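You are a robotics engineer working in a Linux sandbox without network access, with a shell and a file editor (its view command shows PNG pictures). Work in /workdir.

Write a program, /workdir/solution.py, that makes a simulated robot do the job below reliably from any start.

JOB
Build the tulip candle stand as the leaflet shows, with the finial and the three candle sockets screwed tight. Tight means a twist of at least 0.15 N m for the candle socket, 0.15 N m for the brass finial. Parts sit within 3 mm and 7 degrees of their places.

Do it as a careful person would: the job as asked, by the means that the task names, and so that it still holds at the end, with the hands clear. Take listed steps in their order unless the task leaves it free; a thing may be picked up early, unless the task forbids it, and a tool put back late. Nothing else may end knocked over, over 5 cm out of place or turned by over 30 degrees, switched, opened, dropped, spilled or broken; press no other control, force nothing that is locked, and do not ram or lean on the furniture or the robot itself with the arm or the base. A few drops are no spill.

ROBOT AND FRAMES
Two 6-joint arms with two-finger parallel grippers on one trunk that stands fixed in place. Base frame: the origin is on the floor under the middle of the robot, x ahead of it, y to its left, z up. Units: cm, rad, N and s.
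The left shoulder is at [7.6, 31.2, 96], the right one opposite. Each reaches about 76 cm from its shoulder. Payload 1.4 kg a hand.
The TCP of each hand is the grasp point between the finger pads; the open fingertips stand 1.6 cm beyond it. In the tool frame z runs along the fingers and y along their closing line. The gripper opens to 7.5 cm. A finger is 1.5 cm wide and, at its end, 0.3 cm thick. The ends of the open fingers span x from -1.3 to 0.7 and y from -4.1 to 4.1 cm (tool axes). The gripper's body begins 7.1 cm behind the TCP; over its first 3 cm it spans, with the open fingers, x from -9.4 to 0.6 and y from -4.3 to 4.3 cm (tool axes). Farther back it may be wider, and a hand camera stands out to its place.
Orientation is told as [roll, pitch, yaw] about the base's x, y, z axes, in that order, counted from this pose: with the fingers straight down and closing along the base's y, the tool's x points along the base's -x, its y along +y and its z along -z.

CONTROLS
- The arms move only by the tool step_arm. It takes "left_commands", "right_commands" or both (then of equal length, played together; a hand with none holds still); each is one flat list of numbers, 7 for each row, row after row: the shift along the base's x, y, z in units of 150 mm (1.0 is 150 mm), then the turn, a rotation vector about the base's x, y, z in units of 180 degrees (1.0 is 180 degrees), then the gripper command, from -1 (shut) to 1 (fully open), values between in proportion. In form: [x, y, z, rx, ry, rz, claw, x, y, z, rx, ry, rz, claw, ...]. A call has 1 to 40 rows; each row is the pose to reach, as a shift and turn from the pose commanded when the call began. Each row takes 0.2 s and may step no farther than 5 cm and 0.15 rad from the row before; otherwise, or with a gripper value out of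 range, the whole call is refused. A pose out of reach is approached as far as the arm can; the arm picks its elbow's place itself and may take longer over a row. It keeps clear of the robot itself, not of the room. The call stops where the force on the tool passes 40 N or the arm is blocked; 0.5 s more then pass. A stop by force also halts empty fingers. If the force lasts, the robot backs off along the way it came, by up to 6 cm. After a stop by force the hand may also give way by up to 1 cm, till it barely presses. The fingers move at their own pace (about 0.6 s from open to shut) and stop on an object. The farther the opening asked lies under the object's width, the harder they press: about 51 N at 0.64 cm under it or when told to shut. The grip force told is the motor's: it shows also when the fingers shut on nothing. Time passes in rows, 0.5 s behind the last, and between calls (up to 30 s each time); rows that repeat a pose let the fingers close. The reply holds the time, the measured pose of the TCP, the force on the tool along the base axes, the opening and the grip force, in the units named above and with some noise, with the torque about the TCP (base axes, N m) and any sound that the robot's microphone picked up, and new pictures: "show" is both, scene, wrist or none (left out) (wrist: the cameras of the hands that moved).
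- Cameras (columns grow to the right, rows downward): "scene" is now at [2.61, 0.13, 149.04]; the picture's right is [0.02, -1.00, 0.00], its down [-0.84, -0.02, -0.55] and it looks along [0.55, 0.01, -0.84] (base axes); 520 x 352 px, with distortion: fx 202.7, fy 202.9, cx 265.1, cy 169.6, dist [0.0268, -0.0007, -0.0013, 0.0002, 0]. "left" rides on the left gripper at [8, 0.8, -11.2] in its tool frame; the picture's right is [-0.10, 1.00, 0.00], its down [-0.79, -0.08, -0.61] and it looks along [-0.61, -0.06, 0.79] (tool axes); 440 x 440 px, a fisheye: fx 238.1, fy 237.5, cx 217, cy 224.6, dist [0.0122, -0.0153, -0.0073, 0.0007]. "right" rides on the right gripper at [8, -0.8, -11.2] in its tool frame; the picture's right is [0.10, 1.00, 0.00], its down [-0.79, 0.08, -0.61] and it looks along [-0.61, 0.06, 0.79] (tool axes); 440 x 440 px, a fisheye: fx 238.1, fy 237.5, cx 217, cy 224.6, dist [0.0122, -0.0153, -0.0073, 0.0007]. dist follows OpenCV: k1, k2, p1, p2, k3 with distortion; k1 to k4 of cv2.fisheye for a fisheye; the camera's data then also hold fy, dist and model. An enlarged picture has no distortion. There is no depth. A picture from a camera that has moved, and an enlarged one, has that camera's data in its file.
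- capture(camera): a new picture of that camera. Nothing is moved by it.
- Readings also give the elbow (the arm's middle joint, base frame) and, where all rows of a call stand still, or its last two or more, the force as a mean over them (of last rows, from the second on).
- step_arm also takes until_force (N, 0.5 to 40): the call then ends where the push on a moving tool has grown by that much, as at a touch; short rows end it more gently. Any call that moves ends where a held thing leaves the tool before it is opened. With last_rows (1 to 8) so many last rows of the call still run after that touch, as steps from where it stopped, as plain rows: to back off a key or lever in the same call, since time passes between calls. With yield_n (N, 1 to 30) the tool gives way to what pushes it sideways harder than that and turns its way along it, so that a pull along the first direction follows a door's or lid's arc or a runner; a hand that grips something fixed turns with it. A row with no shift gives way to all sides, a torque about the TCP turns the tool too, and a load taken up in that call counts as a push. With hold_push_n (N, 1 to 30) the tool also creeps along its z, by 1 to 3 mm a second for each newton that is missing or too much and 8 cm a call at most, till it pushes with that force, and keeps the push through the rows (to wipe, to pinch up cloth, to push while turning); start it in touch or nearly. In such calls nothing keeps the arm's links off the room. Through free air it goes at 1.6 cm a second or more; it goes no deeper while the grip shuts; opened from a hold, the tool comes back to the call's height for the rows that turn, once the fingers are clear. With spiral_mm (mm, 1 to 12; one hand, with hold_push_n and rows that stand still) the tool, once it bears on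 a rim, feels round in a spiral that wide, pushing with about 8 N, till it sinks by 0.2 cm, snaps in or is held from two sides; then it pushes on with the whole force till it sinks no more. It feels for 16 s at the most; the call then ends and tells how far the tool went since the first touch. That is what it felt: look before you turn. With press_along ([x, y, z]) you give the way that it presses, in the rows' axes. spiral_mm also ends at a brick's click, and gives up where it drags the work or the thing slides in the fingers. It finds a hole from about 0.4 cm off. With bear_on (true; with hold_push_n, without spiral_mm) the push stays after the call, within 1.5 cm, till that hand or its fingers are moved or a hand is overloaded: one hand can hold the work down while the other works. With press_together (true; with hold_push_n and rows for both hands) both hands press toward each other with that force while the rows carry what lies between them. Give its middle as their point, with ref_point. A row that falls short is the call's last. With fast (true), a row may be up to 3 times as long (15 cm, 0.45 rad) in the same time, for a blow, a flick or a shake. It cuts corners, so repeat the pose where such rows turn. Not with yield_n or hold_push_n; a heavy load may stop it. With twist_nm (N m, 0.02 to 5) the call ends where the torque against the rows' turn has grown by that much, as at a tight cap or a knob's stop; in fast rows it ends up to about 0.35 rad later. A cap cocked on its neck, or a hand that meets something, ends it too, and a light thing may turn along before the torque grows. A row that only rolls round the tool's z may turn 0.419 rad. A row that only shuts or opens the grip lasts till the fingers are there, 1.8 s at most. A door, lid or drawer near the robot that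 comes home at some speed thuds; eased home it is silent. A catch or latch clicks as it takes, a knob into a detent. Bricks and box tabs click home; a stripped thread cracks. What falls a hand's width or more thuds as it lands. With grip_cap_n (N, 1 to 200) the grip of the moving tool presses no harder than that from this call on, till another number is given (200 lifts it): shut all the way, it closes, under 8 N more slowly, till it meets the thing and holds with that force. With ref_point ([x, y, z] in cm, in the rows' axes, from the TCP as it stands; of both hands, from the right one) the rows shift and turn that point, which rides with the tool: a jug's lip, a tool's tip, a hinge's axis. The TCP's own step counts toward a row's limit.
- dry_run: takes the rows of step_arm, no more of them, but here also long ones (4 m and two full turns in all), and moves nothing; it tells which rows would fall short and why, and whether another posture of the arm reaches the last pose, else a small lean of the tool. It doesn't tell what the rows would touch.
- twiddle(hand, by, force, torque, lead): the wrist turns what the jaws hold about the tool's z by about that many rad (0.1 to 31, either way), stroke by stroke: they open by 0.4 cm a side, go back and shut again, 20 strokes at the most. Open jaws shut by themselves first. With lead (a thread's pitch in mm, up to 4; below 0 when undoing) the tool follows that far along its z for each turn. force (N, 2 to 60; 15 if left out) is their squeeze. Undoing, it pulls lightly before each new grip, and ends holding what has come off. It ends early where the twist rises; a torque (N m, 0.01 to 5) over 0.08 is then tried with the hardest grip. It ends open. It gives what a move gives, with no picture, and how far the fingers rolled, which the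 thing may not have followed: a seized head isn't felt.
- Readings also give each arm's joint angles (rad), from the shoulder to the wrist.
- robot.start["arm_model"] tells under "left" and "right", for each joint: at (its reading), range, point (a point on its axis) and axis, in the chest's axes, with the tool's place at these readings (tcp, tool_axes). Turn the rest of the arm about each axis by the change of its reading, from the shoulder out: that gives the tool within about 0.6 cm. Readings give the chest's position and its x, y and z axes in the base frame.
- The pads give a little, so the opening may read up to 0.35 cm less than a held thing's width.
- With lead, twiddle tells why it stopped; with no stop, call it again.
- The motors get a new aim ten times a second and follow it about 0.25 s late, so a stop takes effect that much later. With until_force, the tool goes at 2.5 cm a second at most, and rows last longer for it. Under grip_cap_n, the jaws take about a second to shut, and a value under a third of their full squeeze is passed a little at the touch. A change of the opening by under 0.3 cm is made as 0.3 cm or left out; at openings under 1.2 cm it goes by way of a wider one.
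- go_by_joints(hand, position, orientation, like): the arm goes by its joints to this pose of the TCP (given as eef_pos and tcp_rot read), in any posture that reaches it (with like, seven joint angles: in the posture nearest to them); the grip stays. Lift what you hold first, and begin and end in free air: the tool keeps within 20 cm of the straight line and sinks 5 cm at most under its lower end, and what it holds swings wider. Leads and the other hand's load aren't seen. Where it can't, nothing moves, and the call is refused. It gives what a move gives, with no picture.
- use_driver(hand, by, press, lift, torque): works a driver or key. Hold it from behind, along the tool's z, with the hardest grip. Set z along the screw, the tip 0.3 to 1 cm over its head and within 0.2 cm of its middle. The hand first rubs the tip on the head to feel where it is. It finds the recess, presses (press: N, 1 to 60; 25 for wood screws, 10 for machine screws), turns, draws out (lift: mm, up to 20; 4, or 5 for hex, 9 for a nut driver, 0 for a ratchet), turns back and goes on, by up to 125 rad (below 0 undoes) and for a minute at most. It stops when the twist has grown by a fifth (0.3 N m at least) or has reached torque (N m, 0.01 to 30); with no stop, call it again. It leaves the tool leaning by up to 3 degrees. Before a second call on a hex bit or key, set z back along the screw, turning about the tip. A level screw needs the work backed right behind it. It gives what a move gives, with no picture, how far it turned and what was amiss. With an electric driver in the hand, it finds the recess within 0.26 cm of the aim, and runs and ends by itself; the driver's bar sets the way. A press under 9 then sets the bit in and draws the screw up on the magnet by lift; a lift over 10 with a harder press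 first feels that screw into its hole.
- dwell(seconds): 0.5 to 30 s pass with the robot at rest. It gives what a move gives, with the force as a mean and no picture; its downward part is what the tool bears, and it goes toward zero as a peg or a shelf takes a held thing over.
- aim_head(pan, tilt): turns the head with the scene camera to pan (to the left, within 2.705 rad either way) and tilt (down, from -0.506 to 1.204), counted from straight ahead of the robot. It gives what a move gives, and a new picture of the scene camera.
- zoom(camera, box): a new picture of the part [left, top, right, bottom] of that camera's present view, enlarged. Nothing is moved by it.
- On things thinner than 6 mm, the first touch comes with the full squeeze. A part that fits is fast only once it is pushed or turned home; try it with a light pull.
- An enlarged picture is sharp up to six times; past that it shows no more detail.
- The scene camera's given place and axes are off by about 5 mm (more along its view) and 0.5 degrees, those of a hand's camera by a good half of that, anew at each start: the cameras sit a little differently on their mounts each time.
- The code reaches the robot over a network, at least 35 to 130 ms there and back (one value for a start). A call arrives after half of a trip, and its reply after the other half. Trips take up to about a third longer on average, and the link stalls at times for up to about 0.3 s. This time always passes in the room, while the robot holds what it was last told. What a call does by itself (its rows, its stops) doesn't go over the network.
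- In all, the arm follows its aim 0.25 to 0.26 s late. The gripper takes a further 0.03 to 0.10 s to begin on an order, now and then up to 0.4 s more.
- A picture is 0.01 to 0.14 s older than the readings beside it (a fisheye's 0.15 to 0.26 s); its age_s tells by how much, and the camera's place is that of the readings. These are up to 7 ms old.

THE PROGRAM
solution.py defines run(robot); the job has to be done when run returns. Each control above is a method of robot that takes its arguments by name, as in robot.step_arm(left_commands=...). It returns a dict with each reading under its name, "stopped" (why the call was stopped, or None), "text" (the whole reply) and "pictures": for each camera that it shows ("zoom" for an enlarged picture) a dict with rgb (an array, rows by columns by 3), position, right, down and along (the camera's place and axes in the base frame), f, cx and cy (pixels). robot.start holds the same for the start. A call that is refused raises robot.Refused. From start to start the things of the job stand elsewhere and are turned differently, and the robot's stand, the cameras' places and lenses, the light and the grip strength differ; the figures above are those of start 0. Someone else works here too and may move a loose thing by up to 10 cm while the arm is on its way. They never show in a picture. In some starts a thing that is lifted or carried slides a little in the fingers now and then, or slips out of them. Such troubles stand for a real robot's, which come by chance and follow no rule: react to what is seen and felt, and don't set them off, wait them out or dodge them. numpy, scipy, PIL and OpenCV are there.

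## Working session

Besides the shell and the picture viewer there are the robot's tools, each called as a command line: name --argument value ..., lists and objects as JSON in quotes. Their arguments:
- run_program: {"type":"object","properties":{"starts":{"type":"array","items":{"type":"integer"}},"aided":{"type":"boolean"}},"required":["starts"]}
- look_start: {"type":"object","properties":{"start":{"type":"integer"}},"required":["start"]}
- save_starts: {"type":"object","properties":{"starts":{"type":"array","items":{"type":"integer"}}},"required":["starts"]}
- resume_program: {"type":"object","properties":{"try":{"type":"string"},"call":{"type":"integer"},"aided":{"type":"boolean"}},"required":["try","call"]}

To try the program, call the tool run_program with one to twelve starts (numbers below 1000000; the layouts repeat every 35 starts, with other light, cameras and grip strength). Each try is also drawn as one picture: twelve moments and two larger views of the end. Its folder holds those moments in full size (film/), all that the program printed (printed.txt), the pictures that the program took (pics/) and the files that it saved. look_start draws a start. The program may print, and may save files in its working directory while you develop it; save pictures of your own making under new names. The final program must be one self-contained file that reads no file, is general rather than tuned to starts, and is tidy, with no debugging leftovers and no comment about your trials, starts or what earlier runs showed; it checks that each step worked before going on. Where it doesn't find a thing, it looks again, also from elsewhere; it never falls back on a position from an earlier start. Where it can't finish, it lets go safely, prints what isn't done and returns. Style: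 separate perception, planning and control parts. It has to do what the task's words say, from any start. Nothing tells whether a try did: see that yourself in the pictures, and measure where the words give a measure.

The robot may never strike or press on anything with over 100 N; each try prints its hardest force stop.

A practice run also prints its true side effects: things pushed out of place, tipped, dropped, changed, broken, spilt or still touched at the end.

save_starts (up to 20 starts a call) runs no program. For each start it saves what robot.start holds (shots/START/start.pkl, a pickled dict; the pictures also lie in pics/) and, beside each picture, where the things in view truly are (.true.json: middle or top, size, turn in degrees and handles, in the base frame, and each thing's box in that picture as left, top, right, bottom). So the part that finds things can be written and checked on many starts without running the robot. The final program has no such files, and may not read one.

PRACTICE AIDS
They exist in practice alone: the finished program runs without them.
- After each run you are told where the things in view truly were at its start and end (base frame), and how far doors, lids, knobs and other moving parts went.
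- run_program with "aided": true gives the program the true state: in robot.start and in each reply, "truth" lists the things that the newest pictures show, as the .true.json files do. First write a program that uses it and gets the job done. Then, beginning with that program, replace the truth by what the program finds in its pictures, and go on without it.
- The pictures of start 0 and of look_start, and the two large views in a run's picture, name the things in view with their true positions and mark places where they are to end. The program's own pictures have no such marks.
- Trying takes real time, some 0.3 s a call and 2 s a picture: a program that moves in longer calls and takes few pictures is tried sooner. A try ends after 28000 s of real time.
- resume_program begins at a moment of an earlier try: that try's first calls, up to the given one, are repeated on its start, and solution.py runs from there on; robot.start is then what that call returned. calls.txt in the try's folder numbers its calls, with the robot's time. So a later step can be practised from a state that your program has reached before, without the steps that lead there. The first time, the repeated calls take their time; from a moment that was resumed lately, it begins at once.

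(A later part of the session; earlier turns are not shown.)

```bash
cd /workdir && cat src/60_arm.py
```

```text
# =====================================================================================
# Control: the arms
# =====================================================================================

class Link:
    """Passes calls on to the robot, and the readings in each reply on to both arms."""

    def __init__(self, robot):
        self.robot, self.arms = robot, []

    def call(self, name, **arguments):
        try:
            reply = getattr(self.robot, name)(**arguments)
        except self.robot.Refused as refusal:
            raise Trouble('the robot refused %s: %s' % (name, refusal)) from None
        for arm in self.arms:
            arm.read(reply)
        return reply


class Chain:
    """The six joints of an arm."""

    USED = [0, 1, 3, 4, 5, 6]
    ELBOW_RANGE = 0.45, 2.82

    def __init__(self, model, chest):
        self.rest = np.array(model['at'], float)[self.USED]
        self.limits = np.array(model['range'], float)[self.USED]
        self.limits[2] = self.ELBOW_RANGE
        self.points = apply(chest, np.array(model['point'])[self.USED])
        self.axes = unit(np.array(model['axis'])[self.USED] @ chest[:3, :3].T)
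        self.tool = chest @ pose(model['tcp'], square_up(np.array(model['tool_axes'], float).T))
        self.base = self.points[0]

    def forward(self, joints):
        """The tool's pose, its slope by the joints, and a point on each joint's axis."""
        turn, shift = np.eye(3), np.zeros(3)
        axes, points = np.zeros((2, 6, 3))
        for i, angle in enumerate(joints - self.rest):
            axes[i], points[i] = turn @ self.axes[i], turn @ self.points[i] + shift
            turn = turn @ rot(self.axes[i] * angle)
            shift = points[i] - turn @ self.points[i]
        tool = pose(shift, turn) @ self.tool
        return tool, np.vstack([np.cross(axes, tool[:3, 3] - points).T, axes.T]), points

    def inverse(self, goal, joints=None):
        """Joint angles that put the tool at the goal, or None."""
        if joints is None:
            bearing = azimuth_of(goal[:3, 3] - self.base)
            turn = wrap(azimuth_of(goal[:3, 1]) - math.pi / 2 - bearing)
            mirror = -np.sign(self.axes[0, 2])
            joints = np.array([-mirror * bearing, 0.4, 1.6, 0.6, math.pi / 2, 0.8 * mirror * turn])
        for _ in range(25):
            tool, slope, _ = self.forward(joints)
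            error = difference(goal, tool)
            if np.abs(error[:3]).max() < 2e-3 and np.abs(error[3:]).max() < 1e-4:
                return wrap(joints)
            step = np.linalg.lstsq(slope, error, rcond=1e-6)[0]
            joints = joints + step * min(1.0, 0.5 / np.abs(step).max())
            joints[2] = max(joints[2], 0.33)
        return None

    def room(self, joints):
        """How far the joint nearest to a limit is from it."""
        if joints is None:
            return -1.0
        return float(min(np.min(joints - self.limits[:, 0]), np.min(self.limits[:, 1] - joints)))


class Play:
    """Learns by how much each joint stays behind its aim: a bias, and friction against the way it goes."""

    GROWTH_WITH_REACH = np.array([0, 0.00026, 0, 0, 0, 0])

    def __init__(self, chain):
        self.chain = chain
        self.value = np.c_[[0, -0.002, -0.001, 0, 0, 0], [0.0045, 0.004, 0.0085, 0.008, 0.0075, 0.007]]
        self.cov = np.tile(np.diag([0.004, 0.0025]) ** 2, (6, 1, 1))

    def lag(self, way, joints):
        reach = np.linalg.norm((self.chain.forward(joints)[0][:3, 3] - self.chain.base)[:2])
        return self.value[:, 0] + way * (self.value[:, 1] + self.GROWTH_WITH_REACH * reach)

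    def drift(self, amount):
        self.cov[:, 0, 0] += amount ** 2
        self.cov[:, 1, 1] += (0.3 * amount) ** 2

    def learn(self, way, surprise, moved):
        for i in np.flatnonzero(moved):
            row = np.array([1, way[i]])
            gain = self.cov[i] @ row / (row @ self.cov[i] @ row + 0.002 ** 2)
            self.value[i] += gain * np.clip(surprise[i], -0.02, 0.02)
            self.cov[i] -= np.outer(gain, row @ self.cov[i])


class Arm:
    """One arm. As a frame it is the tool where it truly is: the joints' readings plus estimated offsets."""

    OFFSETS = np.array([0.016, 0.016, 0.016, 0.032, 0.032, 0.032])
    BACKLASH = np.array([0.0024, 0.0008, 0.0003, 0.0003, 0.0006, 0.0008])
    STIFFNESS = np.array([80.0, 80.0, 80.0, 10.0, 10.0, 10.0])

    def __init__(self, link, side, estimate):
        self.link, self.side, self.estimate = link, side, estimate
        link.arms.append(self)
        self.sign = 1 if side == 'left' else -1
        start = link.robot.start
        self.chain = Chain(start['arm_model'][side], pose(start['chest position'], square_up(np.array(start['chest axes']).T)))
        self.block, self.proven = estimate.add(self.OFFSETS), (np.zeros(6), self.OFFSETS)
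        self.play = Play(self.chain)
        self.way, self.lash = np.zeros(6), np.zeros(6)
        self.joints, self.cached, self.shapes = None, (None, None), {}
        self.read(start)
        self.aim = self.joints
        self.opening, self.squeeze = FULL_OPENING, None
        self.held, self.lead = None, np.zeros(6)
        self.lens = start['pictures'][side]
        self.camera = Frame(self, inv(self.reading) @ camera_pose(self.lens), spread(0.28, 0.35))

    def read(self, reply):
        """Takes in the readings of a reply."""
        side = self.side
        if side + '_eef_pos' in reply:
            axes = Rotation.from_euler('xyz', reply[side + '_tcp_rot']).as_matrix() @ FINGERS_DOWN
            self.update(pose(reply[side + '_eef_pos'], axes), np.array(reply[side + '_joint angles'], float)[Chain.USED])
            self.force = np.array(reply.get(side + '_mean force', reply[side + '_force']), float)
            self.torque = np.array(reply[side + '_wrist_torque'], float)
            self.width = reply[side + '_grip_width']

    def update(self, reading, coarse):
        """Takes in the tool's pose as read, which tells the joints more finely than their own readings do."""
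        joints = self.chain.inverse(reading, coarse)
        joints = coarse if joints is None else joints
        if self.joints is not None:
            travel = np.maximum(np.abs(joints - self.joints) - 0.001, 0)
            self.lash = np.clip(self.lash + np.sign(joints - self.joints) * travel / 0.002, -1, 1)
            backlash = 0.0004 * np.minimum(travel / 0.01, 1) + 0.00015
            wander = (0.0015 * np.sqrt(travel) + 0.004 * min(np.linalg.norm(travel), 2.0)) * (1, 1, 1, 1.5, 1.5, 1.5)
            self.estimate.loosen(self.block, np.hypot(backlash, wander))
        self.reading, self.joints, self.cached = reading, joints, (None, None)

    def loosen(self, share):
        """Gives up a share of what was learnt about the offsets."""
        self.estimate.loosen(self.block, share * self.OFFSETS)

    def approve(self):
        """Notes the offsets, and their deviations, with which a step has worked."""
        self.proven = self.offsets, np.sqrt(np.diag(self.estimate.cov)[self.block])

    def fall_back(self):
        """Goes back to the offsets with which a step last worked, and trusts them less."""
        offsets, deviations = self.proven
        self.estimate.restart(self.block, np.hypot(deviations, 0.3 * self.OFFSETS), value=offsets)

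    @property
    def offsets(self):
        return self.estimate.mean[self.block]

    def posture(self):
        if self.cached[0] is not self.estimate.mean:
            self.cached = self.estimate.mean, self.chain.forward(self.joints + self.offsets - self.BACKLASH * self.lash)
        return self.cached[1]

    @property
    def at(self):
        return self.posture()[0]

    def slope(self):
        rows = np.zeros((6, len(self.estimate.mean)))
        rows[:, self.block] = self.posture()[1]
        return rows

    @property
    def shape(self):
        width = round(self.width, 2)
        if width not in self.shapes:
            self.shapes = {width: gripper_shape(width)}
        return self.shapes[width]

    def solve(self, goal, near=None):
        """The joint readings at which the tool truly is at the goal, or None."""
        joints = self.chain.inverse(goal, None if near is None else near + self.offsets)
        return None if joints is None else joints - self.offsets

    def tool_at(self, joints):
        return self.chain.forward(joints + self.offsets)[0]

    def give(self, joints, force, torque=(0, 0, 0)):
        """By how much the aims must lead the joints for the tool to exert a force and a torque."""
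        return self.chain.forward(joints)[1].T @ np.r_[np.asarray(force) / 100, torque] / self.STIFFNESS

    def track(self, path):
        """The joint readings along a path of tool poses."""
        joints, track, least = self.joints, [], min(0.025, self.chain.room(self.joints) - 0.01)
        for goal in path:
            joints = self.solve(goal, joints)
            if self.chain.room(joints) < least:
                raise NoWay('the %s arm does not reach' % self.side)
            track.append(joints)
        return track

    def aims_for(self, track, push):
        """Aims that make the joints follow a track in spite of friction and backlash while the tool exerts a push."""
        reached, way, aims = self.joints - self.BACKLASH * self.lash, self.way.copy(), []
        aim = self.aim - self.lead
        for count, joints in enumerate(track, 1):
            moves = np.abs(joints - reached) > np.where(np.sign(joints - reached) == way, 0.0003, 0.0008)
            way = np.where(moves, np.sign(joints - reached), way)
            reached = np.where(moves, joints, reached)
            aim = np.where(moves, joints + self.BACKLASH * way + self.play.lag(way, joints), aim)
            lead = self.lead + (self.give(joints, push) - self.lead) * min(1.0, count / min(len(track), 4))
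            aims.append(aim + lead)
        return aims, way, lead

    def send(self, aims, openings=None, **options):
        """Plays joint aims as rows of step_arm; tells why it was stopped, if it was."""
        openings = [self.opening] * len(aims) if openings is None else openings
        rows, last = [], self.aim
        for aim, opening in zip(aims, openings):
            step = difference(self.chain.forward(aim)[0], self.chain.forward(last)[0])
            parts = math.ceil(max(np.linalg.norm(step[:3]) / 4.6, np.linalg.norm(step[3:]) / 0.14, 0.5))
            rows += [(last + (aim - last) * (k + 1) / parts, opening) for k in range(parts)]
            last = aim
        for first in range(0, len(rows), 40):
            origin, commands = self.chain.forward(self.aim)[0], []
            for aim, opening in rows[first:first + 40]:
                step = difference(self.chain.forward(aim)[0], origin)
                commands += [*(step[:3] / 15), *(step[3:] / math.pi), 2 * opening / FULL_OPENING - 1]
            reply = self.link.call('step_arm', **{self.side + '_commands': [float(c) for c in commands]}, **options)
            self.aim, self.opening = aim, opening
            if reply['stopped']:
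                self.aim, self.lead = self.joints, np.zeros(6)
                return reply['stopped']
            if any('out of reach' in key for key in reply):
                self.aim = self.joints + self.lead + self.play.lag(self.way, self.joints)
                if np.abs(aim - self.aim).max() > 0.04:
                    return 'the %s arm fell short' % self.side
        return None

    def play_aims(self, aims, openings=None, **options):
        stopped = self.send(aims + aims[-1:], openings and openings + openings[-1:], **options)
        if stopped:
            raise Stop(stopped)

    def follow(self, track, push=None, openings=None, **options):
        """Moves along a track of joint readings: in touch, with a push in newtons, or else in free air."""
        before = self.joints
        aims, self.way, self.lead = self.aims_for(track, self.bearing_force if push is None else push)
        self.play_aims(aims, openings, **options)
        self.play.drift(0.0005 + 0.004 * min(1.0, np.abs(self.joints - before).max()))
        if push is None:
            surprise = self.aim - self.joints - self.lead - self.play.lag(self.way, self.joints)
            if np.abs(surprise).max() > 0.05:
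                self.aim = self.aim - surprise
            else:
                self.play.learn(self.way, surprise, (self.joints - before) * self.way > 0.004)

    @property
    def bearing_force(self):
        return Z * (self.held.kind.weight if self.held else 0.0)

    def move(self, goal, stride=1.5, push=None, **options):
        self.follow(self.track(line(self.at, goal, stride)), push, **options)

    def settle(self, goal, point, weights, tolerance, tries=6):
        """Creeps to a nearby goal with the joints that promise the least weighted error at a point of the tool.

        If the tool comes to bear on something, it gives up and eases off.
        """
        first, borne = self.aim, self.force[2]
        for _ in range(tries):
            carry = weights[:, None] * lever(self.at[:3, :3] @ point)
            error, slope = carry @ difference(goal, self.at), carry @ self.posture()[1]
            if np.linalg.norm(error) < tolerance:
                return
            lag, bias = self.aim - self.joints - self.lead, self.play.lag(0, self.joints)
            friction, options = self.play.lag(1, self.joints) - bias, []
            for count in (1, 2, 3, 4):
                for used in map(list, combinations(range(6), count)):
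                    step = np.zeros(6)
                    step[used] = np.linalg.solve(slope[:, used].T @ slope[:, used] + 4 * np.eye(count), slope[:, used].T @ error)
                    slack = np.maximum(0.75 * friction - np.sign(step) * (lag - bias), 0)
                    scatter = np.abs(np.sign(step)) * (0.001 + 0.08 * slack)
                    cost = np.sum((slope @ step - error) ** 2) + np.sum((slope * scatter) ** 2)
                    options.append((cost, step, slack))
            _, step, slack = min(options, key=lambda option: option[0])
            if self.chain.room(self.joints + step) < 0.02:
                return
            self.way = np.where(step != 0, np.sign(step), self.way)
            self.play_aims([self.aim + step + np.sign(step) * slack])
            if self.force[2] > max(borne, 0) + 5.5:
                return self.play_aims([first])

    def bear(self, push):
        """Exerts a push where the hand is."""
        self.follow([self.joints] * 3, push)

    def slacken(self, goal):
        """Eases off all pushes, toward a pose in which the tool is borne by what it holds."""
        joints = self.track([goal])[0]
        end, self.way, self.lead = joints + self.play.lag(0, joints), np.zeros(6), np.zeros(6)
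        self.play_aims([self.aim + (end - self.aim) * share for share in eased(6)])

    def grip(self, opening, squeeze=None):
        """Opens or shuts the fingers where the hand is."""
        options = {} if squeeze in (None, self.squeeze) else {'grip_cap_n': squeeze}
        self.squeeze = squeeze or self.squeeze
        opening = min(opening, FULL_OPENING)
        self.play_aims([self.aim], [opening], **options)

    def grips(self, kind):
        """Whether the fingers are shut on something as wide as a kind of part."""
        return self.opening == 0 and abs(self.width + 0.08 - 2 * kind.grip_radius) < 0.28

    def park_at(self, goal):
        """Goes to a pose in free air by the robot's own joint motion, which also tells the aim exactly."""
        joints = self.chain.inverse(goal)
        angles = Rotation.from_matrix(goal[:3, :3] @ FINGERS_DOWN).as_euler('xyz')
        self.link.call('go_by_joints', hand=self.side, position=[float(v) for v in goal[:3, 3]],
                       orientation=[float(v) for v in angles], like=[float(v) for v in np.insert(joints, 2, 0)])
        self.aim, self.way, self.lead = joints, np.sign(joints - self.joints), np.zeros(6)
```

```bash
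cd /workdir && cat src/70_skills.py
```

```text
# =====================================================================================
# Control: handling the parts
# =====================================================================================

FREE_TWIST, STROKE_TWIST, TIGHT_TWIST, FIRM_SQUEEZE = 0.12, 0.22, 0.32, 48
TOUCH = 3.5


class Hands:
    """What the arms do with the parts, each move checked by the cameras or by feel."""

    def __init__(self, eyes, plan):
        self.eyes, self.plan = eyes, plan
        self.watchers = []

    def go(self, arm, goal, opening=None):
        if opening and not arm.held:
            arm.opening = opening
        arm.follow(self.plan.route(arm, goal))

    def is_out(self, arm):
        return np.linalg.norm((arm.at - self.plan.rest_pose(arm))[:3, 3]) > 4

    def rest(self, arm):
        if self.is_out(arm):
            self.go(arm, self.plan.rest_pose(arm))

    def withdraw(self, arm, height):
        arm.follow(self.plan.way_up(arm, height))

    def calibrate(self, arm, tray):
        """Learns how an arm's readings and camera are off, by looking at a tray and at the foot."""
        eyes, foot = self.eyes, self.eyes.foot
        self.go(arm, self.plan.viewpoint(arm, np.r_[tray, 0]), FULL_OPENING)
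        eyes.overlook(arm, [part for part in eyes.loose if np.linalg.norm(part.middle[:2] - tray) < 20])
        if eyes.lost:
            eyes.search_with(arm)
        for turn, opening in ((30 * DEG, FULL_OPENING), (-30 * DEG, 3.0)):
            self.go(arm, self.plan.viewpoint(arm, foot.at[:3, 3], turn * arm.sign, 35 * DEG, 7), opening)
            if opening == FULL_OPENING:
                foot.loosen(spread(2, 0, 0, 2))
                self.confirm(eyes.overlook(arm, [foot]), foot)
            self.confirm(eyes.look([arm], (foot.at[:3, 3] + 12 * Z + arm.at[:3, 3]) / 2, 7), foot)

    def confirm(self, fit, part, least=CLEAR):
        """Makes sure that a part, or the foot with all that is on it, shows in the pictures of a fit."""
        if fit.support(self.eyes.stand if part is self.eyes.foot else [part]) < least:
            fit.undo()
            if part in self.eyes.loose:
                self.eyes.doubt(part)
            raise Trouble('the %s is not where it was' % part.kind)

    def examine(self, part):
        """Looks closely, with the head and with a hand, at a part that was found out of its place."""
        eyes, centre = self.eyes, part.middle
        overhead = eyes.zoom(None, centre, part.kind.size + 3)
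        arm = min(eyes.arms, key=lambda arm: np.linalg.norm(centre - arm.chain.base) + 15 * bool(arm.held))
        self.go(arm, self.plan.viewpoint(arm, centre))
        eyes.overlook(arm, [other for other in eyes.near(centre, 15) if not other.rivals])
        eyes.examine(part, [overhead, eyes.zoom(arm, centre, part.kind.size + 4)])
        self.rest(arm)

    def approach(self, arm, part, goal):
        """Brings the open fingers straight down round a part; goal tells the tool's pose from where the part is seen."""
        kind, lift = part.kind, part.kind.lift
        centre = lambda: apply(part.at, (3, 0, 11) if kind is FOOT else (kind.middle + kind.grip_point) / 2)
        radius = 1.25 * min(kind.size, 5)
        self.go(arm, self.plan.overhead(arm, goal(), kind), kind.opening)
        if part in self.eyes.loose:
            self.eyes.check_round(arm, part.middle)
        arm.move(shifted(goal(), lift * Z), 1.0)
        part.loosen(spread(0.3, 1, 0.05, 3) if is_lying(part.at) else spread(0.15, 0, 0, 0.1 if kind.round else 1))
        for _ in range(3):
            self.confirm(self.eyes.look([arm], centre() + Z, max(7, radius)), part)
            off = np.linalg.norm(goal()[:2, 3] - arm.at[:2, 3])
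            if off > 0.3:
                arm.move(shifted(goal(), lift * Z), 0.5)
            if off < 0.8:
                break
        for _ in range(2):
            arm.move(goal(), 0.5)
            touches, short = arm.force[2] > TOUCH, arm.at[2, 3] - goal()[2, 3]
            if touches or short < 0.4:
                break
        if short > 0.7:
            raise Trouble('the fingers met something on their way to the %s' % kind)
        self.confirm(self.eyes.look([arm], centre(), max(4.5, radius)), part, 0.25)
        end = goal()
        if touches:
            end[2, 3] = max(end[2, 3], arm.at[2, 3] + 0.15)
            arm.move(end, 0.3)
        arm.settle(end, 0 * Z, np.array([1, 1, 0.7, 4, 4, 4]), 0.13)

    def clasp(self, arm, kind, squeeze):
        arm.grip(0, squeeze)
        if not arm.grips(kind):
            arm.grip(0)
        if not arm.grips(kind):
            raise Trouble('the fingers missed the %s' % kind)

    def pick(self, arm, part, tilt, azimuth):
        kind, turn = part.kind, azimuth - part.yaw
        self.approach(arm, part, lambda: grasp(kind, part.at, part.yaw + turn, tilt))
        self.clasp(arm, kind, kind.squeeze)
        if part.shape is not kind.shape:
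            self.eyes.holders.append(part.at[:3, 3])
        if part.seat:
            part.seat.fill(None)
            part.rest = np.eye(4)
        part.attach(arm, np.r_[0.05, 0.3, 0.05, np.array([2, 1, 2]) * DEG])
        arm.held, part.shape = part, kind.shape
        part.centre_in_hand()
        arm.move(shifted(arm.at, 3 * Z), 0.4)
        self.check_load(arm, self.eyes.look([arm], part.middle, max(4, 1.3 * kind.size)))

    def check_load(self, arm, fit):
        """Makes sure that the held part is seen as it lies in the fingers."""
        part = arm.held
        if not arm.grips(part.kind):
            raise Trouble('the %s has slipped' % part.kind)
        if fit.support([part]) < 0.5 or not part.kind.round:
            fit.retry(part, fit.promising(part, part.big_slips()))
            self.confirm(fit, part)

    def inspect(self, part, seat, radius):
        """Looks at a part and at its seat together."""
        kind = part.kind
        mouth, under = apply(seat.at, (0, 0, min(seat.entry, 2.5))), apply(part.at, (min(1, kind.grip_at), 0, min(kind.height / 2, 2)))
        return self.eyes.look(self.watchers, (mouth + under) / 2, max(radius, np.linalg.norm(mouth - under) / 2 + 2.5))

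    def align(self, arm, seat, azimuth, height=None, tolerance=0.06, tries=6):
        part = arm.held
        height = seat.miss(part)[2] if height is None else height
        weights = np.array([1, 1, 0.25, 3.5, 3.5, 0.3 if part.kind.round else 3.5])
        arm.settle(holding_at(part, seat, height, azimuth), part.local[:3, 3], weights, tolerance, tries)

    def line_up(self, arm, seat, azimuth):
        """Brings the held part to just above its seat, with the other hand's camera watching from the side."""
        part, watcher = arm.held, self.plan.other(arm)
        self.rest(watcher)
        self.go(arm, holding_at(part, seat, self.plan.hover(seat), azimuth))
        watcher.opening = FULL_OPENING
        track = self.plan.way_to_watch(watcher, apply(seat.at, (0, 0, min(seat.entry, 4))), holding_at(part, seat, 0, azimuth))
        self.watchers = [arm, watcher] if track else [arm]
        if track:
            watcher.follow(track)
        self.eyes.foot.loosen(spread(0.15, 0, 0, 0.7))
        if seat.parent is not self.eyes.foot:
            seat.parent.loosen(spread(0.01, 0.3))
        part.allow_slip(0.15, 3 * DEG)
        fit = self.inspect(part, seat, 7)
        self.confirm(fit, self.eyes.foot, 0.28)
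        self.check_load(arm, fit)
        if np.hypot(*seat.miss(part)[:2]) > 0.4:
            arm.move(holding_at(part, seat, seat.miss(part)[2], azimuth), 0.4)
        arm.move(holding_at(part, seat, seat.entry + 1.1, azimuth), 0.5)
        self.poise(arm, seat, azimuth)

    def poise(self, arm, seat, azimuth):
        """Sets the held part exactly over its seat."""
        part = arm.held
        arm.move(holding_at(part, seat, seat.entry + 0.45, azimuth), 0.3)
        part.allow_slip(0.05, DEG)
        self.check_load(arm, self.inspect(part, seat, 4.5))
        self.align(arm, seat, azimuth, seat.entry + 0.3, 0.12 if part.kind is GLASS else 0.06)

    def feed(self, arm, seat, azimuth):
        """Feeds a branch's peg into its pocket in short steps and looks after each, as it may catch and swing unfelt.

        The peg is kept toward the wrist's side of the pocket, where it does not dig in.
        """
        part = arm.held
        side = (apply(arm.at, -17 * Z) - part.at[:3, 3]) * (1, 1, 0)
        side /= max(np.linalg.norm(side), 6)
        height = lambda: seat.miss(part)[2]
        ease = lambda to, lean: arm.move(shifted(holding_at(part, seat, to, azimuth), lean * side), 0.25, arm.bearing_force)
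        for _ in range(14):
            goal = max(min(height() - 0.7, seat.entry - 0.55), -0.05)
            ease(goal, 0.08 if goal > 0 else 0.04)
            if height() > goal + 0.35:
                ease(height() + 0.1, 0.2)
                ease(goal, 0.16)
            self.review(arm, seat)
            if seat.holds(part) and height() < 0.2:
                return
            if height() > seat.entry - 0.3:
                arm.move(shifted(arm.at, (seat.entry + 0.7 - height()) * Z), 0.3)
                self.poise(arm, seat, azimuth)
            elif np.linalg.norm(seat.miss(part)[3:]) > 1.5 * DEG:
                ease(height() + 0.05, 0.04)
        raise Trouble('the %s does not go into its pocket' % part.kind)

    def review(self, arm, seat):
        """Looks how the held part stands to its seat after it may have touched that."""
        arm.held.allow_slip(0.05, 4 * DEG)
        self.eyes.foot.loosen(spread(0.03, 0, 0, 0.3))
        self.check_load(arm, self.inspect(arm.held, seat, 4.5))

    def lower(self, arm, seat, azimuth):
        """Lets the held part down on its seat, or on the first turn of its thread, and presses lightly."""
        part = arm.held
        end = seat.entry - 0.3 if part.kind.screws else 0.0
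        stops = (seat.entry - 1.5, 3.3, 2.0) if part.kind is GLASS else (seat.entry - 0.4, seat.entry - 1.1)
        for _ in range(5):
            before = seat.miss(part)[2]
            for height in [stop for stop in stops if end + 0.4 < stop < before] + [end]:
                arm.move(shifted(arm.at, (height - seat.miss(part)[2]) * Z), 0.25, arm.bearing_force)
                if seat.miss(part)[2] > height + 0.45:
                    break
                if part.kind is GLASS and height == 3.3:
                    self.check_load(arm, self.inspect(part, seat, 5.5))
                if height > end:
                    self.align(arm, seat, azimuth, None, 0.09, 2)
            arm.bear(-2.0 * Z)
            self.review(arm, seat)
            aside, height = np.hypot(*seat.miss(part)[:2]), seat.miss(part)[2]
            if aside < 0.3 and height < end + (0.2 if part.kind.screws else 0.3):
                return
            if aside < 0.2 and height < min(before - 0.2, seat.entry - 0.45) and part.kind is not GLASS:
                continue
            arm.move(shifted(arm.at, (seat.entry + 0.9 - height) * Z), 0.3)
            self.poise(arm, seat, azimuth)
        raise Trouble('the %s does not go on its place' % part.kind)

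    def let_go(self, arm, seat):
        part = arm.held
        arm.bear(0 * Z)
        part.attach(seat.parent, spread(0.05, 1))
        arm.held = None
        seat.fill(part)
        arm.grip(part.kind.opening)

    def check_seated(self, seat):
        """Makes sure that a part that was let go sits where it belongs."""
        part = seat.part
        last = part.local
        home = seat.local @ upright((0, 0, 0), azimuth_of((inv(seat.local) @ last)[:3, 0]) * part.kind.round)
        part.put(seat.parent, home, spread(0.12, 2, 0.12, 0.1 if part.kind.round else 2))
        self.eyes.foot.loosen(spread(0.05, 0, 0, 0.5))
        fit = self.inspect(part, seat, max(5, 1.4 * part.kind.size))
        if fit.support([part]) < 0.45:
            fit.retry(part, [difference(last, home)])
        if fit.support([part]) < 0.25:
            self.eyes.lose(part)
            raise Trouble('the %s is not to be seen on its place' % part.kind)
        if not seat.holds(part):
            raise Trouble('the %s does not sit right' % part.kind)

    def turn(self, arm, seat, angle):
        """Turns the gripped part clockwise by an angle; tells whether it met a twist on the way."""
        axis, start, parts = seat.at[:3, 3], arm.at, math.ceil(angle / (95 * DEG))
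        for index in range(parts):
            shares = (index + eased(math.ceil(angle / parts / 0.1) + 1)) / parts
            track = arm.track([turned_about(start, axis, -share * angle) for share in shares])
            try:
                arm.follow(track, -1.5 * Z, twist_nm=STROKE_TWIST)
            except Stop as stop:
                if arm.grips(seat.kind) and 'force' in str(stop):
                    raise
                return True
            if arm.torque[2] > 0.8 * STROKE_TWIST:
                return True
        return False

    def tighten(self, arm, seat, angle):
        """Turns the firmly gripped part on in small steps while it resists; tells what is left of an angle, or None if tight.

        It is tight if the twist at rest rises high, or stays up as the pads slide.
        """
        start, twists = arm.at, []
        for turn in np.arange(2.5 * DEG, min(angle, 50 * DEG), 2.5 * DEG):
            arm.follow(arm.track([turned_about(start, seat.at[:3, 3], -turn)]), -1.5 * Z)
            twists.append(arm.torque[2])
            if twists[-1] > TIGHT_TWIST or len(twists) >= 8 and min(twists[-5:]) > STROKE_TWIST:
                return None
            if len(twists) >= 6 and max(twists[-2:]) < FREE_TWIST:
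                break
        arm.grip(0, seat.kind.squeeze)
        return angle - turn

    def start_thread(self, arm, seat):
        """Gives the held part its first turn, where there is room for that, and tries by a light pull that its thread took."""
        self.rest(self.plan.other(arm))
        self.watchers = [arm]
        angle = self.plan.first_stroke(arm, seat)
        if angle > 85 * DEG:
            self.turn(arm, seat, angle)
            before = arm.at
            arm.bear(2.5 * Z)
            if arm.at[2, 3] - before[2, 3] > 0.4:
                raise Trouble('the thread of the %s has not taken' % seat.kind)

    def swing(self, arm, seat, azimuth, tilt):
        """Takes the open fingers round a screwed part to another azimuth and tilt."""
        at = pose((*seat.at[:2, 3], seat.part.at[2, 3]))
        now, leaning = attitude(arm.at)
        bearing = self.plan.bearing(arm, at[:3, 3])
        now, azimuth = (bearing + wrap(angle - bearing) for angle in (now, azimuth))
        count = math.ceil(max(abs(azimuth - now), abs(tilt - leaning)) / 0.1) + 3
        arm.follow(arm.track([grasp(seat.kind, at, now + t * (azimuth - now), leaning + t * (tilt - leaning))
                              for t in eased(count)]))

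    def review_thread(self, seat):
        """Looks how far down its thread a part has got."""
        part, last = seat.part, seat.part.local[:3, 3]
        part.loosen(spread(0.02, 0.3, 0.15, 0))
        self.eyes.foot.loosen(spread(0.08, 0, 0, 0.7))
        fit = self.inspect(part, seat, 5)
        if fit.support([part]) < 0.5:
            fit.retry(part, [np.r_[apply(seat.local, height * Z) - last, 0, 0, 0] for height in (0, 0.3, 0.6, 0.9)])
        self.confirm(fit, part, 0.25)

    def screw(self, arm, seat):
        """Screws a part in, stroke by stroke, and tries its tightness whenever a stroke has met a twist or it looks home."""
        part, kind = seat.part, seat.kind
        _, tilt, first, angle = self.plan.choose_stroke(arm, seat)
        if tilt is None:
            raise Trouble('there is no room to turn the %s' % kind)
        home = False
        for count in range(round(24 * math.pi / angle)):
            self.swing(arm, seat, first, tilt)
            if count % 3 == 0 or home:
                self.review_thread(seat)
            home = home or seat.miss(part)[2] < 0.03
            arm.settle(grasp(kind, pose((*seat.at[:2, 3], part.at[2, 3])), first, tilt), 0 * Z,
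                       np.array([1, 1, 0.5, 3, 3, 0.3]), 0.2, 3)
            self.clasp(arm, kind, FIRM_SQUEEZE if home else kind.squeeze)
            left = self.tighten(arm, seat, angle) if home else angle
            home = left is None or self.turn(arm, seat, left)
            arm.bear(0 * Z)
            arm.grip(kind.opening)
            if left is None:
                return self.swing(arm, seat, first - angle / 2, max(tilt, 20 * DEG))
        raise Trouble('the %s does not get tight' % kind)

    def put_down(self, arm, seat=None):
        """Sets the held part on a free place, which is handy for a seat if one is given, and lets it go."""
        part, tool = arm.held, self.plan.choose_spot(arm, seat)
        self.go(arm, shifted(tool, 2.5 * Z))
        arm.move(tool, 0.3, arm.bearing_force)
        arm.bear(-2.0 * Z)
        self.release(arm)
        self.withdraw(arm, part.kind.lift)

    def release(self, arm):
        part = arm.held
        arm.bear(0 * Z)
        part.attach(self.eyes.table, spread(0.3, 2))
        arm.held = None
        arm.grip(part.kind.opening)

    def tow(self, arm, tilt, poses):
        """Draws the foot through some poses by the end of a bracket, lifting it just enough to ease it along."""
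        foot = self.eyes.foot
        turn = round(wrap(azimuth_of(poses[0][:3, 0]) - foot.yaw) / THIRD) * THIRD
        foot.nominal = foot.nominal @ upright((0, 0, 0), turn)
        self.approach(arm, foot, lambda: grasp(FOOT, foot.at, foot.yaw + math.pi, tilt))
        self.clasp(arm, FOOT, FOOT.squeeze)
        hold = inv(foot.at) @ arm.at
        try:
            arm.bear(8 * Z)
            for leg in range(3):
                tools = [at @ hold for at in poses[6 * leg:6 * leg + 7]]
                path = [between(a, b, t) for a, b in zip(tools[:-1], tools[1:])
                        for t in np.linspace(0, 1, 1 + math.ceil(np.linalg.norm((a - b)[:3, 3]) / 0.45))[1:]]
                if path:
                    arm.follow(arm.track(path), 8 * Z + 5 * poses[6][:3, 0] * (leg == 1))
        finally:
            at = arm.at @ inv(hold)
            arm.slacken(upright((*at[:2, 3], foot.at[2, 3]), azimuth_of(at[:3, 0])) @ hold)
            at = arm.at @ inv(hold)
            foot.put(self.eyes.table, upright((*at[:2, 3], 0), azimuth_of(at[:3, 0])), spread(0.5, 0.02, 0.01, 3))
            arm.grip(3.5)
        self.withdraw(arm, 4.5)
        self.confirm(self.eyes.look([arm], foot.at[:3, 3] + 10 * Z, 8), foot)
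```

```bash
cd /workdir && cat src/80_job.py; cat dev.py
```

```text
# =====================================================================================
# The job
# =====================================================================================

class Job:
    """Goes through the leaflet, and starts a step over where it did not work."""

    ATTEMPTS = 8

    def __init__(self, robot):
        estimate, link = Estimate(), Link(robot)
        self.arms = [Arm(link, side, estimate) for side in ('left', 'right')]
        self.eyes = Eyes(link, estimate, self.arms)
        self.plan = Planner(self.eyes, self.arms)
        self.hands = Hands(self.eyes, self.plan)
        self.seats = {}

    def insist(self, step, *arguments):
        """Does a step; after trouble it takes the hands away, looks at everything again and starts the step over."""
        for attempt in range(self.ATTEMPTS):
            try:
                if attempt:
                    self.recover(keep_hold=attempt % 2 == 1)
                step(*arguments)
                for arm in self.arms:
                    arm.approve()
                return
            except Trouble as trouble:
                print('Trouble:', trouble)
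                self.plan.setbacks += [arm.at for arm in self.arms]
        raise Trouble('no attempt worked')

    def free_hands(self, keep_hold=False):
        """Takes both hands clear of the work."""
        for arm in self.arms:
            part = arm.held
            if part and not arm.grips(part.kind):
                arm.grip(0)
            if part and arm.width < 0.25:
                arm.held = None
                self.eyes.lose(part)
            if not arm.held and arm.opening == 0:
                arm.grip(arm.width + 1.6)
            if self.hands.is_out(arm):
                with suppress(Stop):
                    arm.bear(arm.bearing_force)
                    self.hands.withdraw(arm, float(np.clip(self.plan.summit() + 3 - arm.at[2, 3], 0, 7)) + 1)
        self.rest_hands(keep_hold)

    def rest_hands(self, keep_hold=False):
        """Takes the hands to their rest: first the idle one, unless the other is in its way."""
        idle, busy = sorted(self.arms, key=lambda arm: (bool(arm.held), -np.linalg.norm((arm.at - self.eyes.foot.at)[:2, 3])))
        with suppress(NoWay):
            self.hands.rest(idle)
        for arm in (busy, idle):
            if arm.held and not (keep_hold and arm.grips(arm.held.kind)):
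                self.hands.put_down(arm)
            self.hands.rest(arm)

    def recover(self, keep_hold=False):
        if self.eyes.layout:
            self.free_hands(keep_hold)
            for arm in self.arms:
                arm.fall_back()
            self.eyes.survey()
            self.examine()

    def examine(self):
        for part in self.eyes.loose:
            if part.rivals:
                self.hands.examine(part)

    def need(self, kind):
        """The parts of a kind that stand ready; if none is known, it looks for them with the hands' cameras too."""
        eyes = self.eyes
        ready = lambda: [part for part in eyes.parts if part.kind is kind and not part.seat]
        middle, *trays = eyes.layout.places
        for arm, place in zip(self.arms * 2, (*trays, middle, middle)):
            if not ready():
                self.hands.go(arm, self.plan.viewpoint(arm, np.r_[place, 0]), FULL_OPENING)
                eyes.search_with(arm)
                self.hands.rest(arm)
                self.examine()
        if not ready():
            raise Trouble('no %s is to be seen' % kind)
        return ready()

    def look_round(self):
        for arm in self.arms:
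            arm.park_at(self.plan.rest_pose(arm))
        for pan, tilt in ((0.0, 1.0), (0.0, 0.85), (0.25, 1.1), (-0.25, 1.1)):
            self.eyes.turn_head(pan, tilt)
            if self.eyes.map_trays():
                self.eyes.survey()
                return self.need(FOOT)
        raise Trouble('the trays are not to be seen')

    def calibrate(self, arm, tray):
        self.need(FOOT)
        self.hands.calibrate(arm, tray)
        self.hands.rest(arm)
        self.eyes.map_trays()
        self.examine()

    def place_foot(self):
        """Brings the foot to where both arms will reach all its branches."""
        self.need(FOOT)
        for _ in range(2):
            tow = self.plan.choose_tow()
            if tow is None:
                return
            if any(arm.held for arm in self.arms):
                self.rest_hands()
            self.hands.rest(self.plan.other(tow[0]))
            self.hands.tow(*tow)

    def fetch(self, seat):
        """Takes up a part for a seat and tells with which arm.

        One that lies awkwardly is first laid down in a better way; where it is hemmed in, a neighbour is moved.
        """
        self.rest_hands()
        self.eyes.remember()
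        parts = [seat.part] if seat.part else self.need(seat.kind)
        choice = self.plan.choose_fetch(parts, seat)
        neighbours = [other for other in self.eyes.near(parts[0].middle, parts[0].kind.size + 2) if other in self.eyes.loose]
        if choice is None and (move := self.plan.choose_fetch(parts) or self.plan.choose_fetch(neighbours)):
            self.hands.pick(*move)
            self.hands.put_down(move[0], seat if move[1] in parts else None)
            self.recover()
            choice = self.plan.choose_fetch(self.need(seat.kind), seat)
        if choice is None:
            raise Trouble('no arm can take a %s to its place' % seat.kind)
        self.hands.pick(*choice)
        return choice[0]

    def mount(self, seat):
        """Puts a part on a seat, screws it tight if it is of that kind, and checks it."""
        hands, plan, kind = self.hands, self.plan, seat.kind
        if len(self.eyes.stand) < 2:
            self.place_foot()
        if seat.part and kind.screws:
            arm = max(self.arms, key=lambda arm: plan.choose_stroke(arm, seat)[0])
            _, tilt, first, angle = plan.choose_stroke(arm, seat)
            hands.watchers = [arm]
            hands.approach(arm, seat.part, lambda: grasp(kind, seat.part.at, first - angle / 2, max(tilt, 20 * DEG)))
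        else:
            arm = next((arm for arm in self.arms if arm.held and arm.held.kind is kind), None) or self.fetch(seat)
            azimuth = plan.choose_azimuth(arm, seat)
            hands.line_up(arm, seat, azimuth)
            (hands.feed if kind is BRANCH else hands.lower)(arm, seat, azimuth)
            if kind.screws:
                hands.start_thread(arm, seat)
            hands.let_go(arm, seat)
        if kind.screws:
            hands.screw(arm, seat)
        hands.withdraw(arm, kind.lift)
        hands.check_seated(seat)
        seat.done = True

    def prepare(self):
        self.insist(self.look_round)
        for arm, tray in zip(self.arms, self.eyes.layout.trays):
            self.insist(self.calibrate, arm, tray)
        self.insist(self.place_foot)

    def assemble(self):
        """Fills all empty seats in the leaflet's order."""
        for kind, carrier, places, entry in LEAFLET:
            if kind not in self.seats:
                self.seats[kind] = [Seat(kind, part, place, entry)
                                    for part in self.eyes.stand if part.kind is carrier for place in places]
            while seats := [seat for seat in self.seats[kind] if not seat.done]:
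                self.insist(self.mount, self.plan.choose_seat(seats))

    def build(self):
        """Builds the stand, looks it over with the hands clear, and mends what is amiss."""
        self.prepare()
        for _ in range(2):
            self.assemble()
            self.insist(self.free_hands)
            missing = self.eyes.missing()
            if not missing:
                return
            for part in missing:
                self.eyes.lose(part)
            self.recover()

    def finish(self):
        """Takes the hands clear, and tells what is left undone."""
        for attempt in range(4):
            try:
                for arm in self.arms:
                    if arm.held and attempt > 1:
                        self.hands.release(arm)
                self.free_hands()
                break
            except Trouble as trouble:
                print('Trouble:', trouble)
        undone = [(kind.count - sum(seat.done for seat in self.seats.get(kind, [])), kind) for kind, *_ in LEAFLET]
        undone = ['%d x %s' % entry for entry in undone if entry[0]]
        print('Not done: ' + ', '.join(undone) if undone else 'The candle stand is built.')


def run(robot):
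    job = Job(robot)
    try:
        job.build()
    except Trouble as trouble:
        print('Giving up:', trouble)
    job.finish()

# ---------------------------------------------------------------- development hooks
import pickle, time, os, traceback, sys
from PIL import Image
np.set_printoptions(precision=2, suppress=True, linewidth=200)
MM = np.array([10, 10, 10, 1 / DEG, 1 / DEG, 1 / DEG])
REC = []; SHOT = [0]; TAG = ['']
def packed(r):
    if not r.get('pictures'): return r
    return dict(r, pictures={k: dict(p, rgb=cv2.imencode('.png', np.ascontiguousarray(p['rgb']))[1].tobytes()) for k, p in r['pictures'].items()})
def watch(s, r):
    for line in r.get('text', '').splitlines():
        if any(w in line.lower() for w in ('sound', 'heard', 'crack', 'thud', 'click')): print('   [call %d: %s]' % (s.n, line[:150]))
class Recorder:
    def __init__(s, robot):
        s.r = robot; s.start = robot.start; s.Refused = robot.Refused; s.n = 0; s.clock = robot.start['clock']; s.last = robot.start; s.truth = {}
        s.f = open('rec.pkl', 'wb'); pickle.dump(('start', {}, robot.start), s.f)
    def __getattr__(s, name):
        def call(**kw):
            if s.n > LIMIT: raise KeyboardInterrupt('call limit')
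            r = getattr(s.r, name)(**kw); s.n += 1; s.last = r; s.clock = r.get('clock', s.clock)
            if s.f.tell() > 30e6: s.f.close(); s.f = open('rec.pkl.%05d' % s.n, 'wb')
            pickle.dump((name, kw, packed(r)), s.f); s.f.flush(); watch(s, r)
            if r.get('truth'): s.truth = {i: t for i, t in enumerate(list(r['truth']) + list(s.truth.values())[:16])}
            if any('out of reach' in k for k in r): print('   [call %d fell short]' % s.n)
            if r.get('stopped'): print('   [call %d stopped: %s]' % (s.n, r['stopped']))
            return r
        return call
def overlay(fit, pic, scale=1.0):
    im = cv2.resize(pic.rgb, None, fx=scale, fy=scale, interpolation=cv2.INTER_CUBIC)
    for b in fit.bodies:
        s = fit.sighting(pic, b, 300)
        col = (0, 255, 255) if isinstance(b, Arm) else (255, 0, 255) if isinstance(b.parent, Arm) else (0, 255, 0)
        for u in s.pixels:
            cv2.circle(im, tuple(int(round(16 * x)) for x in (u + 0.5) * scale - 0.5), 14, col, -1, cv2.LINE_AA, 4)
    return im[::-1, ::-1] if pic.camera.at[2, 1] > 0 else im
def name_of(b): return b.side if isinstance(b, Arm) else b.kind.name.split()[-1] if hasattr(b, 'kind') else 'holder'
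_run = Eyes.fit
def report(fit, t0=None):
    if not fit.bodies or QUIET[0]: return fit
    TAG[0] = '>'.join([f.name for f in traceback.extract_stack() if f.name in TRACED][-2:]) + TAG[0][-6:] * TAG[0].endswith(' retry') * (t0 == 1)
    SHOT[0] += 1; text = []; now = fit.estimate.save(); cam = fit.pictures[0].camera
    fit.estimate.restore(fit.prior); before = [inv(cam.at) @ b.at for b in fit.bodies]; fit.estimate.restore(now)
    for b, p in zip(fit.bodies, before):
        sups = [(lambda s: '%.2f/%d' % (s.support(), len(s)))(fit.sighting(pic, b)) for pic in fit.pictures]
        if any(not x.endswith('/0') for x in sups):
            text.append('%s %s d%.1f' % (name_of(b), ','.join(sups), 10 * np.linalg.norm((inv(cam.at) @ b.at)[:3, 3] - p[:3, 3])))
    print('  #%d %s: %s' % (SHOT[0], TAG[0], '; '.join(text[:18 if any(w in TAG[0] for w in ('missing', 'survey', 'check_round')) else 5])))
    ims = [np.ascontiguousarray(overlay(fit, p)) for p in fit.pictures]
    h = max(i.shape[0] for i in ims)
    im = np.hstack([np.pad(i, ((0, h - i.shape[0]), (0, 0), (0, 0))) for i in ims])
    cv2.putText(im, '%d %s' % (SHOT[0], TAG[0]), (4, 18), 0, 0.6, (255, 255, 0), 2)
    Image.fromarray(im).save('f%03d.jpg' % SHOT[0], quality=88)
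    return fit
Eyes.fit = lambda *a, **k: report(_run(*a, **k))
_retry = Fit.retry
def retry_logged(fit, *a, **k):
    TAG[0] += ' retry'; return report(_retry(fit, *a, **k), 1)
Fit.retry = retry_logged
def things(reply):
    t = reply.get('truth', [])
    return t
class _P(pickle.Pickler):
    def persistent_id(s, o):
        if isinstance(o, Recorder): return 'robot'
        if isinstance(o, (type, Kind, Shape)):
            for k, v in globals().items():
                if v is o and (k.isupper() or isinstance(o, type)): return 'g:' + k if not (isinstance(o, type) and o.__module__ != __name__) else None
            if isinstance(o, Shape):
                for k, v in globals().items():
                    if isinstance(v, Kind) and v.shape is o: return 's:' + k
                    if isinstance(v, Kind) and v.stored is o: return 't:' + k
        return None
def _pic_state(p): return {k: v for k, v in p.__dict__.items() if k not in ('slope', 'maps', 'tints')}
def _pic_set(p, d):
    p.__dict__.update(d); p.maps = {}
    tone = cv2.GaussianBlur(np.sqrt(p.rgb.astype(np.float32) + 12), (0, 0), 0.9)
    p.slope = [cv2.Sobel(tone, cv2.CV_32F, *order, ksize=3) / 8 for order in ((1, 0), (0, 1))]
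Picture.__getstate__, Picture.__setstate__ = _pic_state, _pic_set
def checkpoint(job, name):
    with open('ck_%s.pkl' % name, 'wb') as f: _P(f).dump((job, SHOT[0], job.robot.n, job.robot.clock))
    print('== checkpoint %s at call %d' % (name, job.robot.n))
def restore(robot, path):
    class U(pickle.Unpickler):
        def persistent_load(s, p):
            return robot if p == 'robot' else globals()[p[2:]] if p[0] == 'g' else globals()[p[2:]].shape if p[0] == 's' else globals()[p[2:]].stored
    job, SHOT[0], robot.n, _ = U(open(path, 'rb')).load()
    if not hasattr(job.arms[0], 'proven'):
        job.eyes.doubts = []
        for arm in job.arms: arm.approve(); arm.shapes = {}
    return job

TRACED = 'review_thread find_stand survey need calibrate approach pick line_up poise feed lower check_seated screw tow missing search_with examine check_round'.split()
JOB = [None]
def traced(cls, name, after):
    inner = getattr(cls, name)
    def outer(self, *a, **k):
        out = inner(self, *a, **k); text = after(self, out, *a, **k)
        if text: print('   ', name, text)
        return out
    setattr(cls, name, outer)
def F(v): return np.array2string(np.asarray(v, float), precision=1, suppress_small=True, separator=' ')
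traced(Hands, 'inspect', lambda s, out, part, seat, r: 'miss %s sd %s' % (F(seat.miss(part) * MM), F(part.doubt(seat.parent)[:3] * 10)))
traced(Hands, 'align', lambda s, out, arm, seat, *a: F(seat.miss(arm.held) * MM))
traced(Hands, 'clasp', lambda s, out, arm, kind, sq: 'w %.2f sq %d' % (arm.width, sq) if not (kind.screws and sq == kind.squeeze and arm.held is None and kind in [p.kind for p in s.eyes.stand]) else '')
traced(Hands, 'turn', lambda s, out, arm, seat, angle: '%s %d deg T %s f %s w %.2f az %d' % (out, angle / DEG, arm.torque, F(arm.force), arm.width, attitude(arm.at)[0] / DEG))
traced(Hands, 'clasp', lambda *a: TW.clear())
traced(Hands, 'tighten', lambda s, out, arm, seat, angle: '%s T %s w %.2f miss %.1f' % ('TIGHT' if out is None else 'free', TW, arm.width, 10 * seat.miss(seat.part)[2]))
TW = []
traced(Arm, 'follow', lambda s, out, *a, **k: TW.append(round(float(s.torque[2]), 2)))
traced(Hands, 'start_thread', lambda s, out, arm, seat: '%s miss %s f %s' % (out, F(seat.miss(arm.held) * MM), F(arm.force)))
traced(Planner, 'choose_fetch', lambda s, out, *a: out and '%s at %s tilt %d az %d' % (out[0].side, F(out[1].at[:3, 3]), out[2] / DEG + .5, out[3] / DEG))
traced(Planner, 'choose_tow', lambda s, out, *a: out and '%s %s' % (out[0].side, [(F(p[:2, 3]), round(azimuth_of(p[:3, 0]) / DEG)) for p in out[2][::6]]))
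traced(Planner, 'choose_stroke', lambda s, out, arm, seat: out[1] and '%s tilt %d angle %d' % (arm.side, out[1] / DEG + .5, out[3] / DEG + .5))
traced(Eyes, 'adopt', lambda s, out, part, m: bool(s.background) and '%s %s lean %d yaw %d score %.2f' % (part.kind, F(m.at[:3, 3]), lean_of(m.at) / DEG, part.yaw / DEG, m.score))
def nearest_truth(part):
    ts = [t for t in JOB[0].robot.truth.values() if part.kind.name.split()[-1] in t['name']]
    t = min(ts, key=lambda t: np.linalg.norm(np.array(t['centre'][:2]) - part.middle[:2]), default=None)
    return t and (t['centre'], t.get('tilt'), t.get('yaw'))
QUIET = [False]
_examine = Eyes.examine
def examine_logged(s, part, pictures):
    QUIET[0] = True
    try: _examine(s, part, pictures)
    finally: QUIET[0] = False
    report(Fit(s.estimate, pictures, [part], [*s.arms, *s.parts]))
    print('    examined', part.kind, 'OK' if part in s.parts else 'REJECTED', F(part.middle), 'lean %d yaw %d' % (lean_of(part.at) / DEG, part.yaw / DEG), nearest_truth(part))
Eyes.examine = examine_logged
traced(Eyes, 'survey', lambda s, out: 'lost %s foot %s' % ([p.kind for p in s.lost], F(s.foot.at[:3, 3])))
traced(Arm, 'move', lambda s, out, *a, **k: any(f.name == 'feed' for f in traceback.extract_stack()[-5:-2]) and s.held and min((F(t.miss(s.held)[:3] * 10) for t in JOB[0].seats[BRANCH] if np.linalg.norm(t.miss(s.held)[:2]) < 1), default=''))
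_insist = Job.insist; COUNT = [0]
def insist(job, step, *a):
    name = step.__name__ if step.__name__ != 'mount' else '%s%d' % (a[0].kind.name.split()[-1], sum(s.done for s in job.seats[a[0].kind]) + 1)
    if step.__name__ == 'mount': checkpoint(job, name)
    print('STEP', name, 'clock %.0f' % job.robot.clock, F(a[0].at[:3, 3]) if step.__name__ == 'mount' else ''); sys.stdout.flush()
    if STOP_AT and name == STOP_AT: raise Trouble('dev stop')
    return _insist(job, step, *a)
Job.insist = insist
STOP_AT = None; LIMIT = 1700
_prepare = Job.prepare
Job.prepare = lambda job: None if job.seats else _prepare(job)
def run(robot):
    robot = Recorder(robot); real = sys.stdout; sys.stdout = open('log.txt', 'w', buffering=1)
    try:
        if robot.start['clock'] > 0: job = restore(robot, open('/workdir/resume.txt').read().strip())
        else: job = Job(robot); job.robot = robot
        JOB[0] = job; print('first call', robot.n)
        try: job.build()
        except Trouble as trouble: print('Giving up:', trouble)
        job.finish(); print('clock', robot.clock)
    except BaseException: traceback.print_exc(file=sys.stdout)
    sys.stdout.close(); sys.stdout = real; step = ''; shown = 0
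    lines = open('log.txt').read().splitlines()
    for line in lines:
        if line.startswith('STEP'): step = line.split()[1]
        if line.startswith(('Trouble', 'Giving')) and shown < 12: print(step, line[:100]); shown += 1
    print('\n'.join(l[:150] for l in (lines[-6:] if any('Traceback' in l for l in lines) else lines[-2:])))
```

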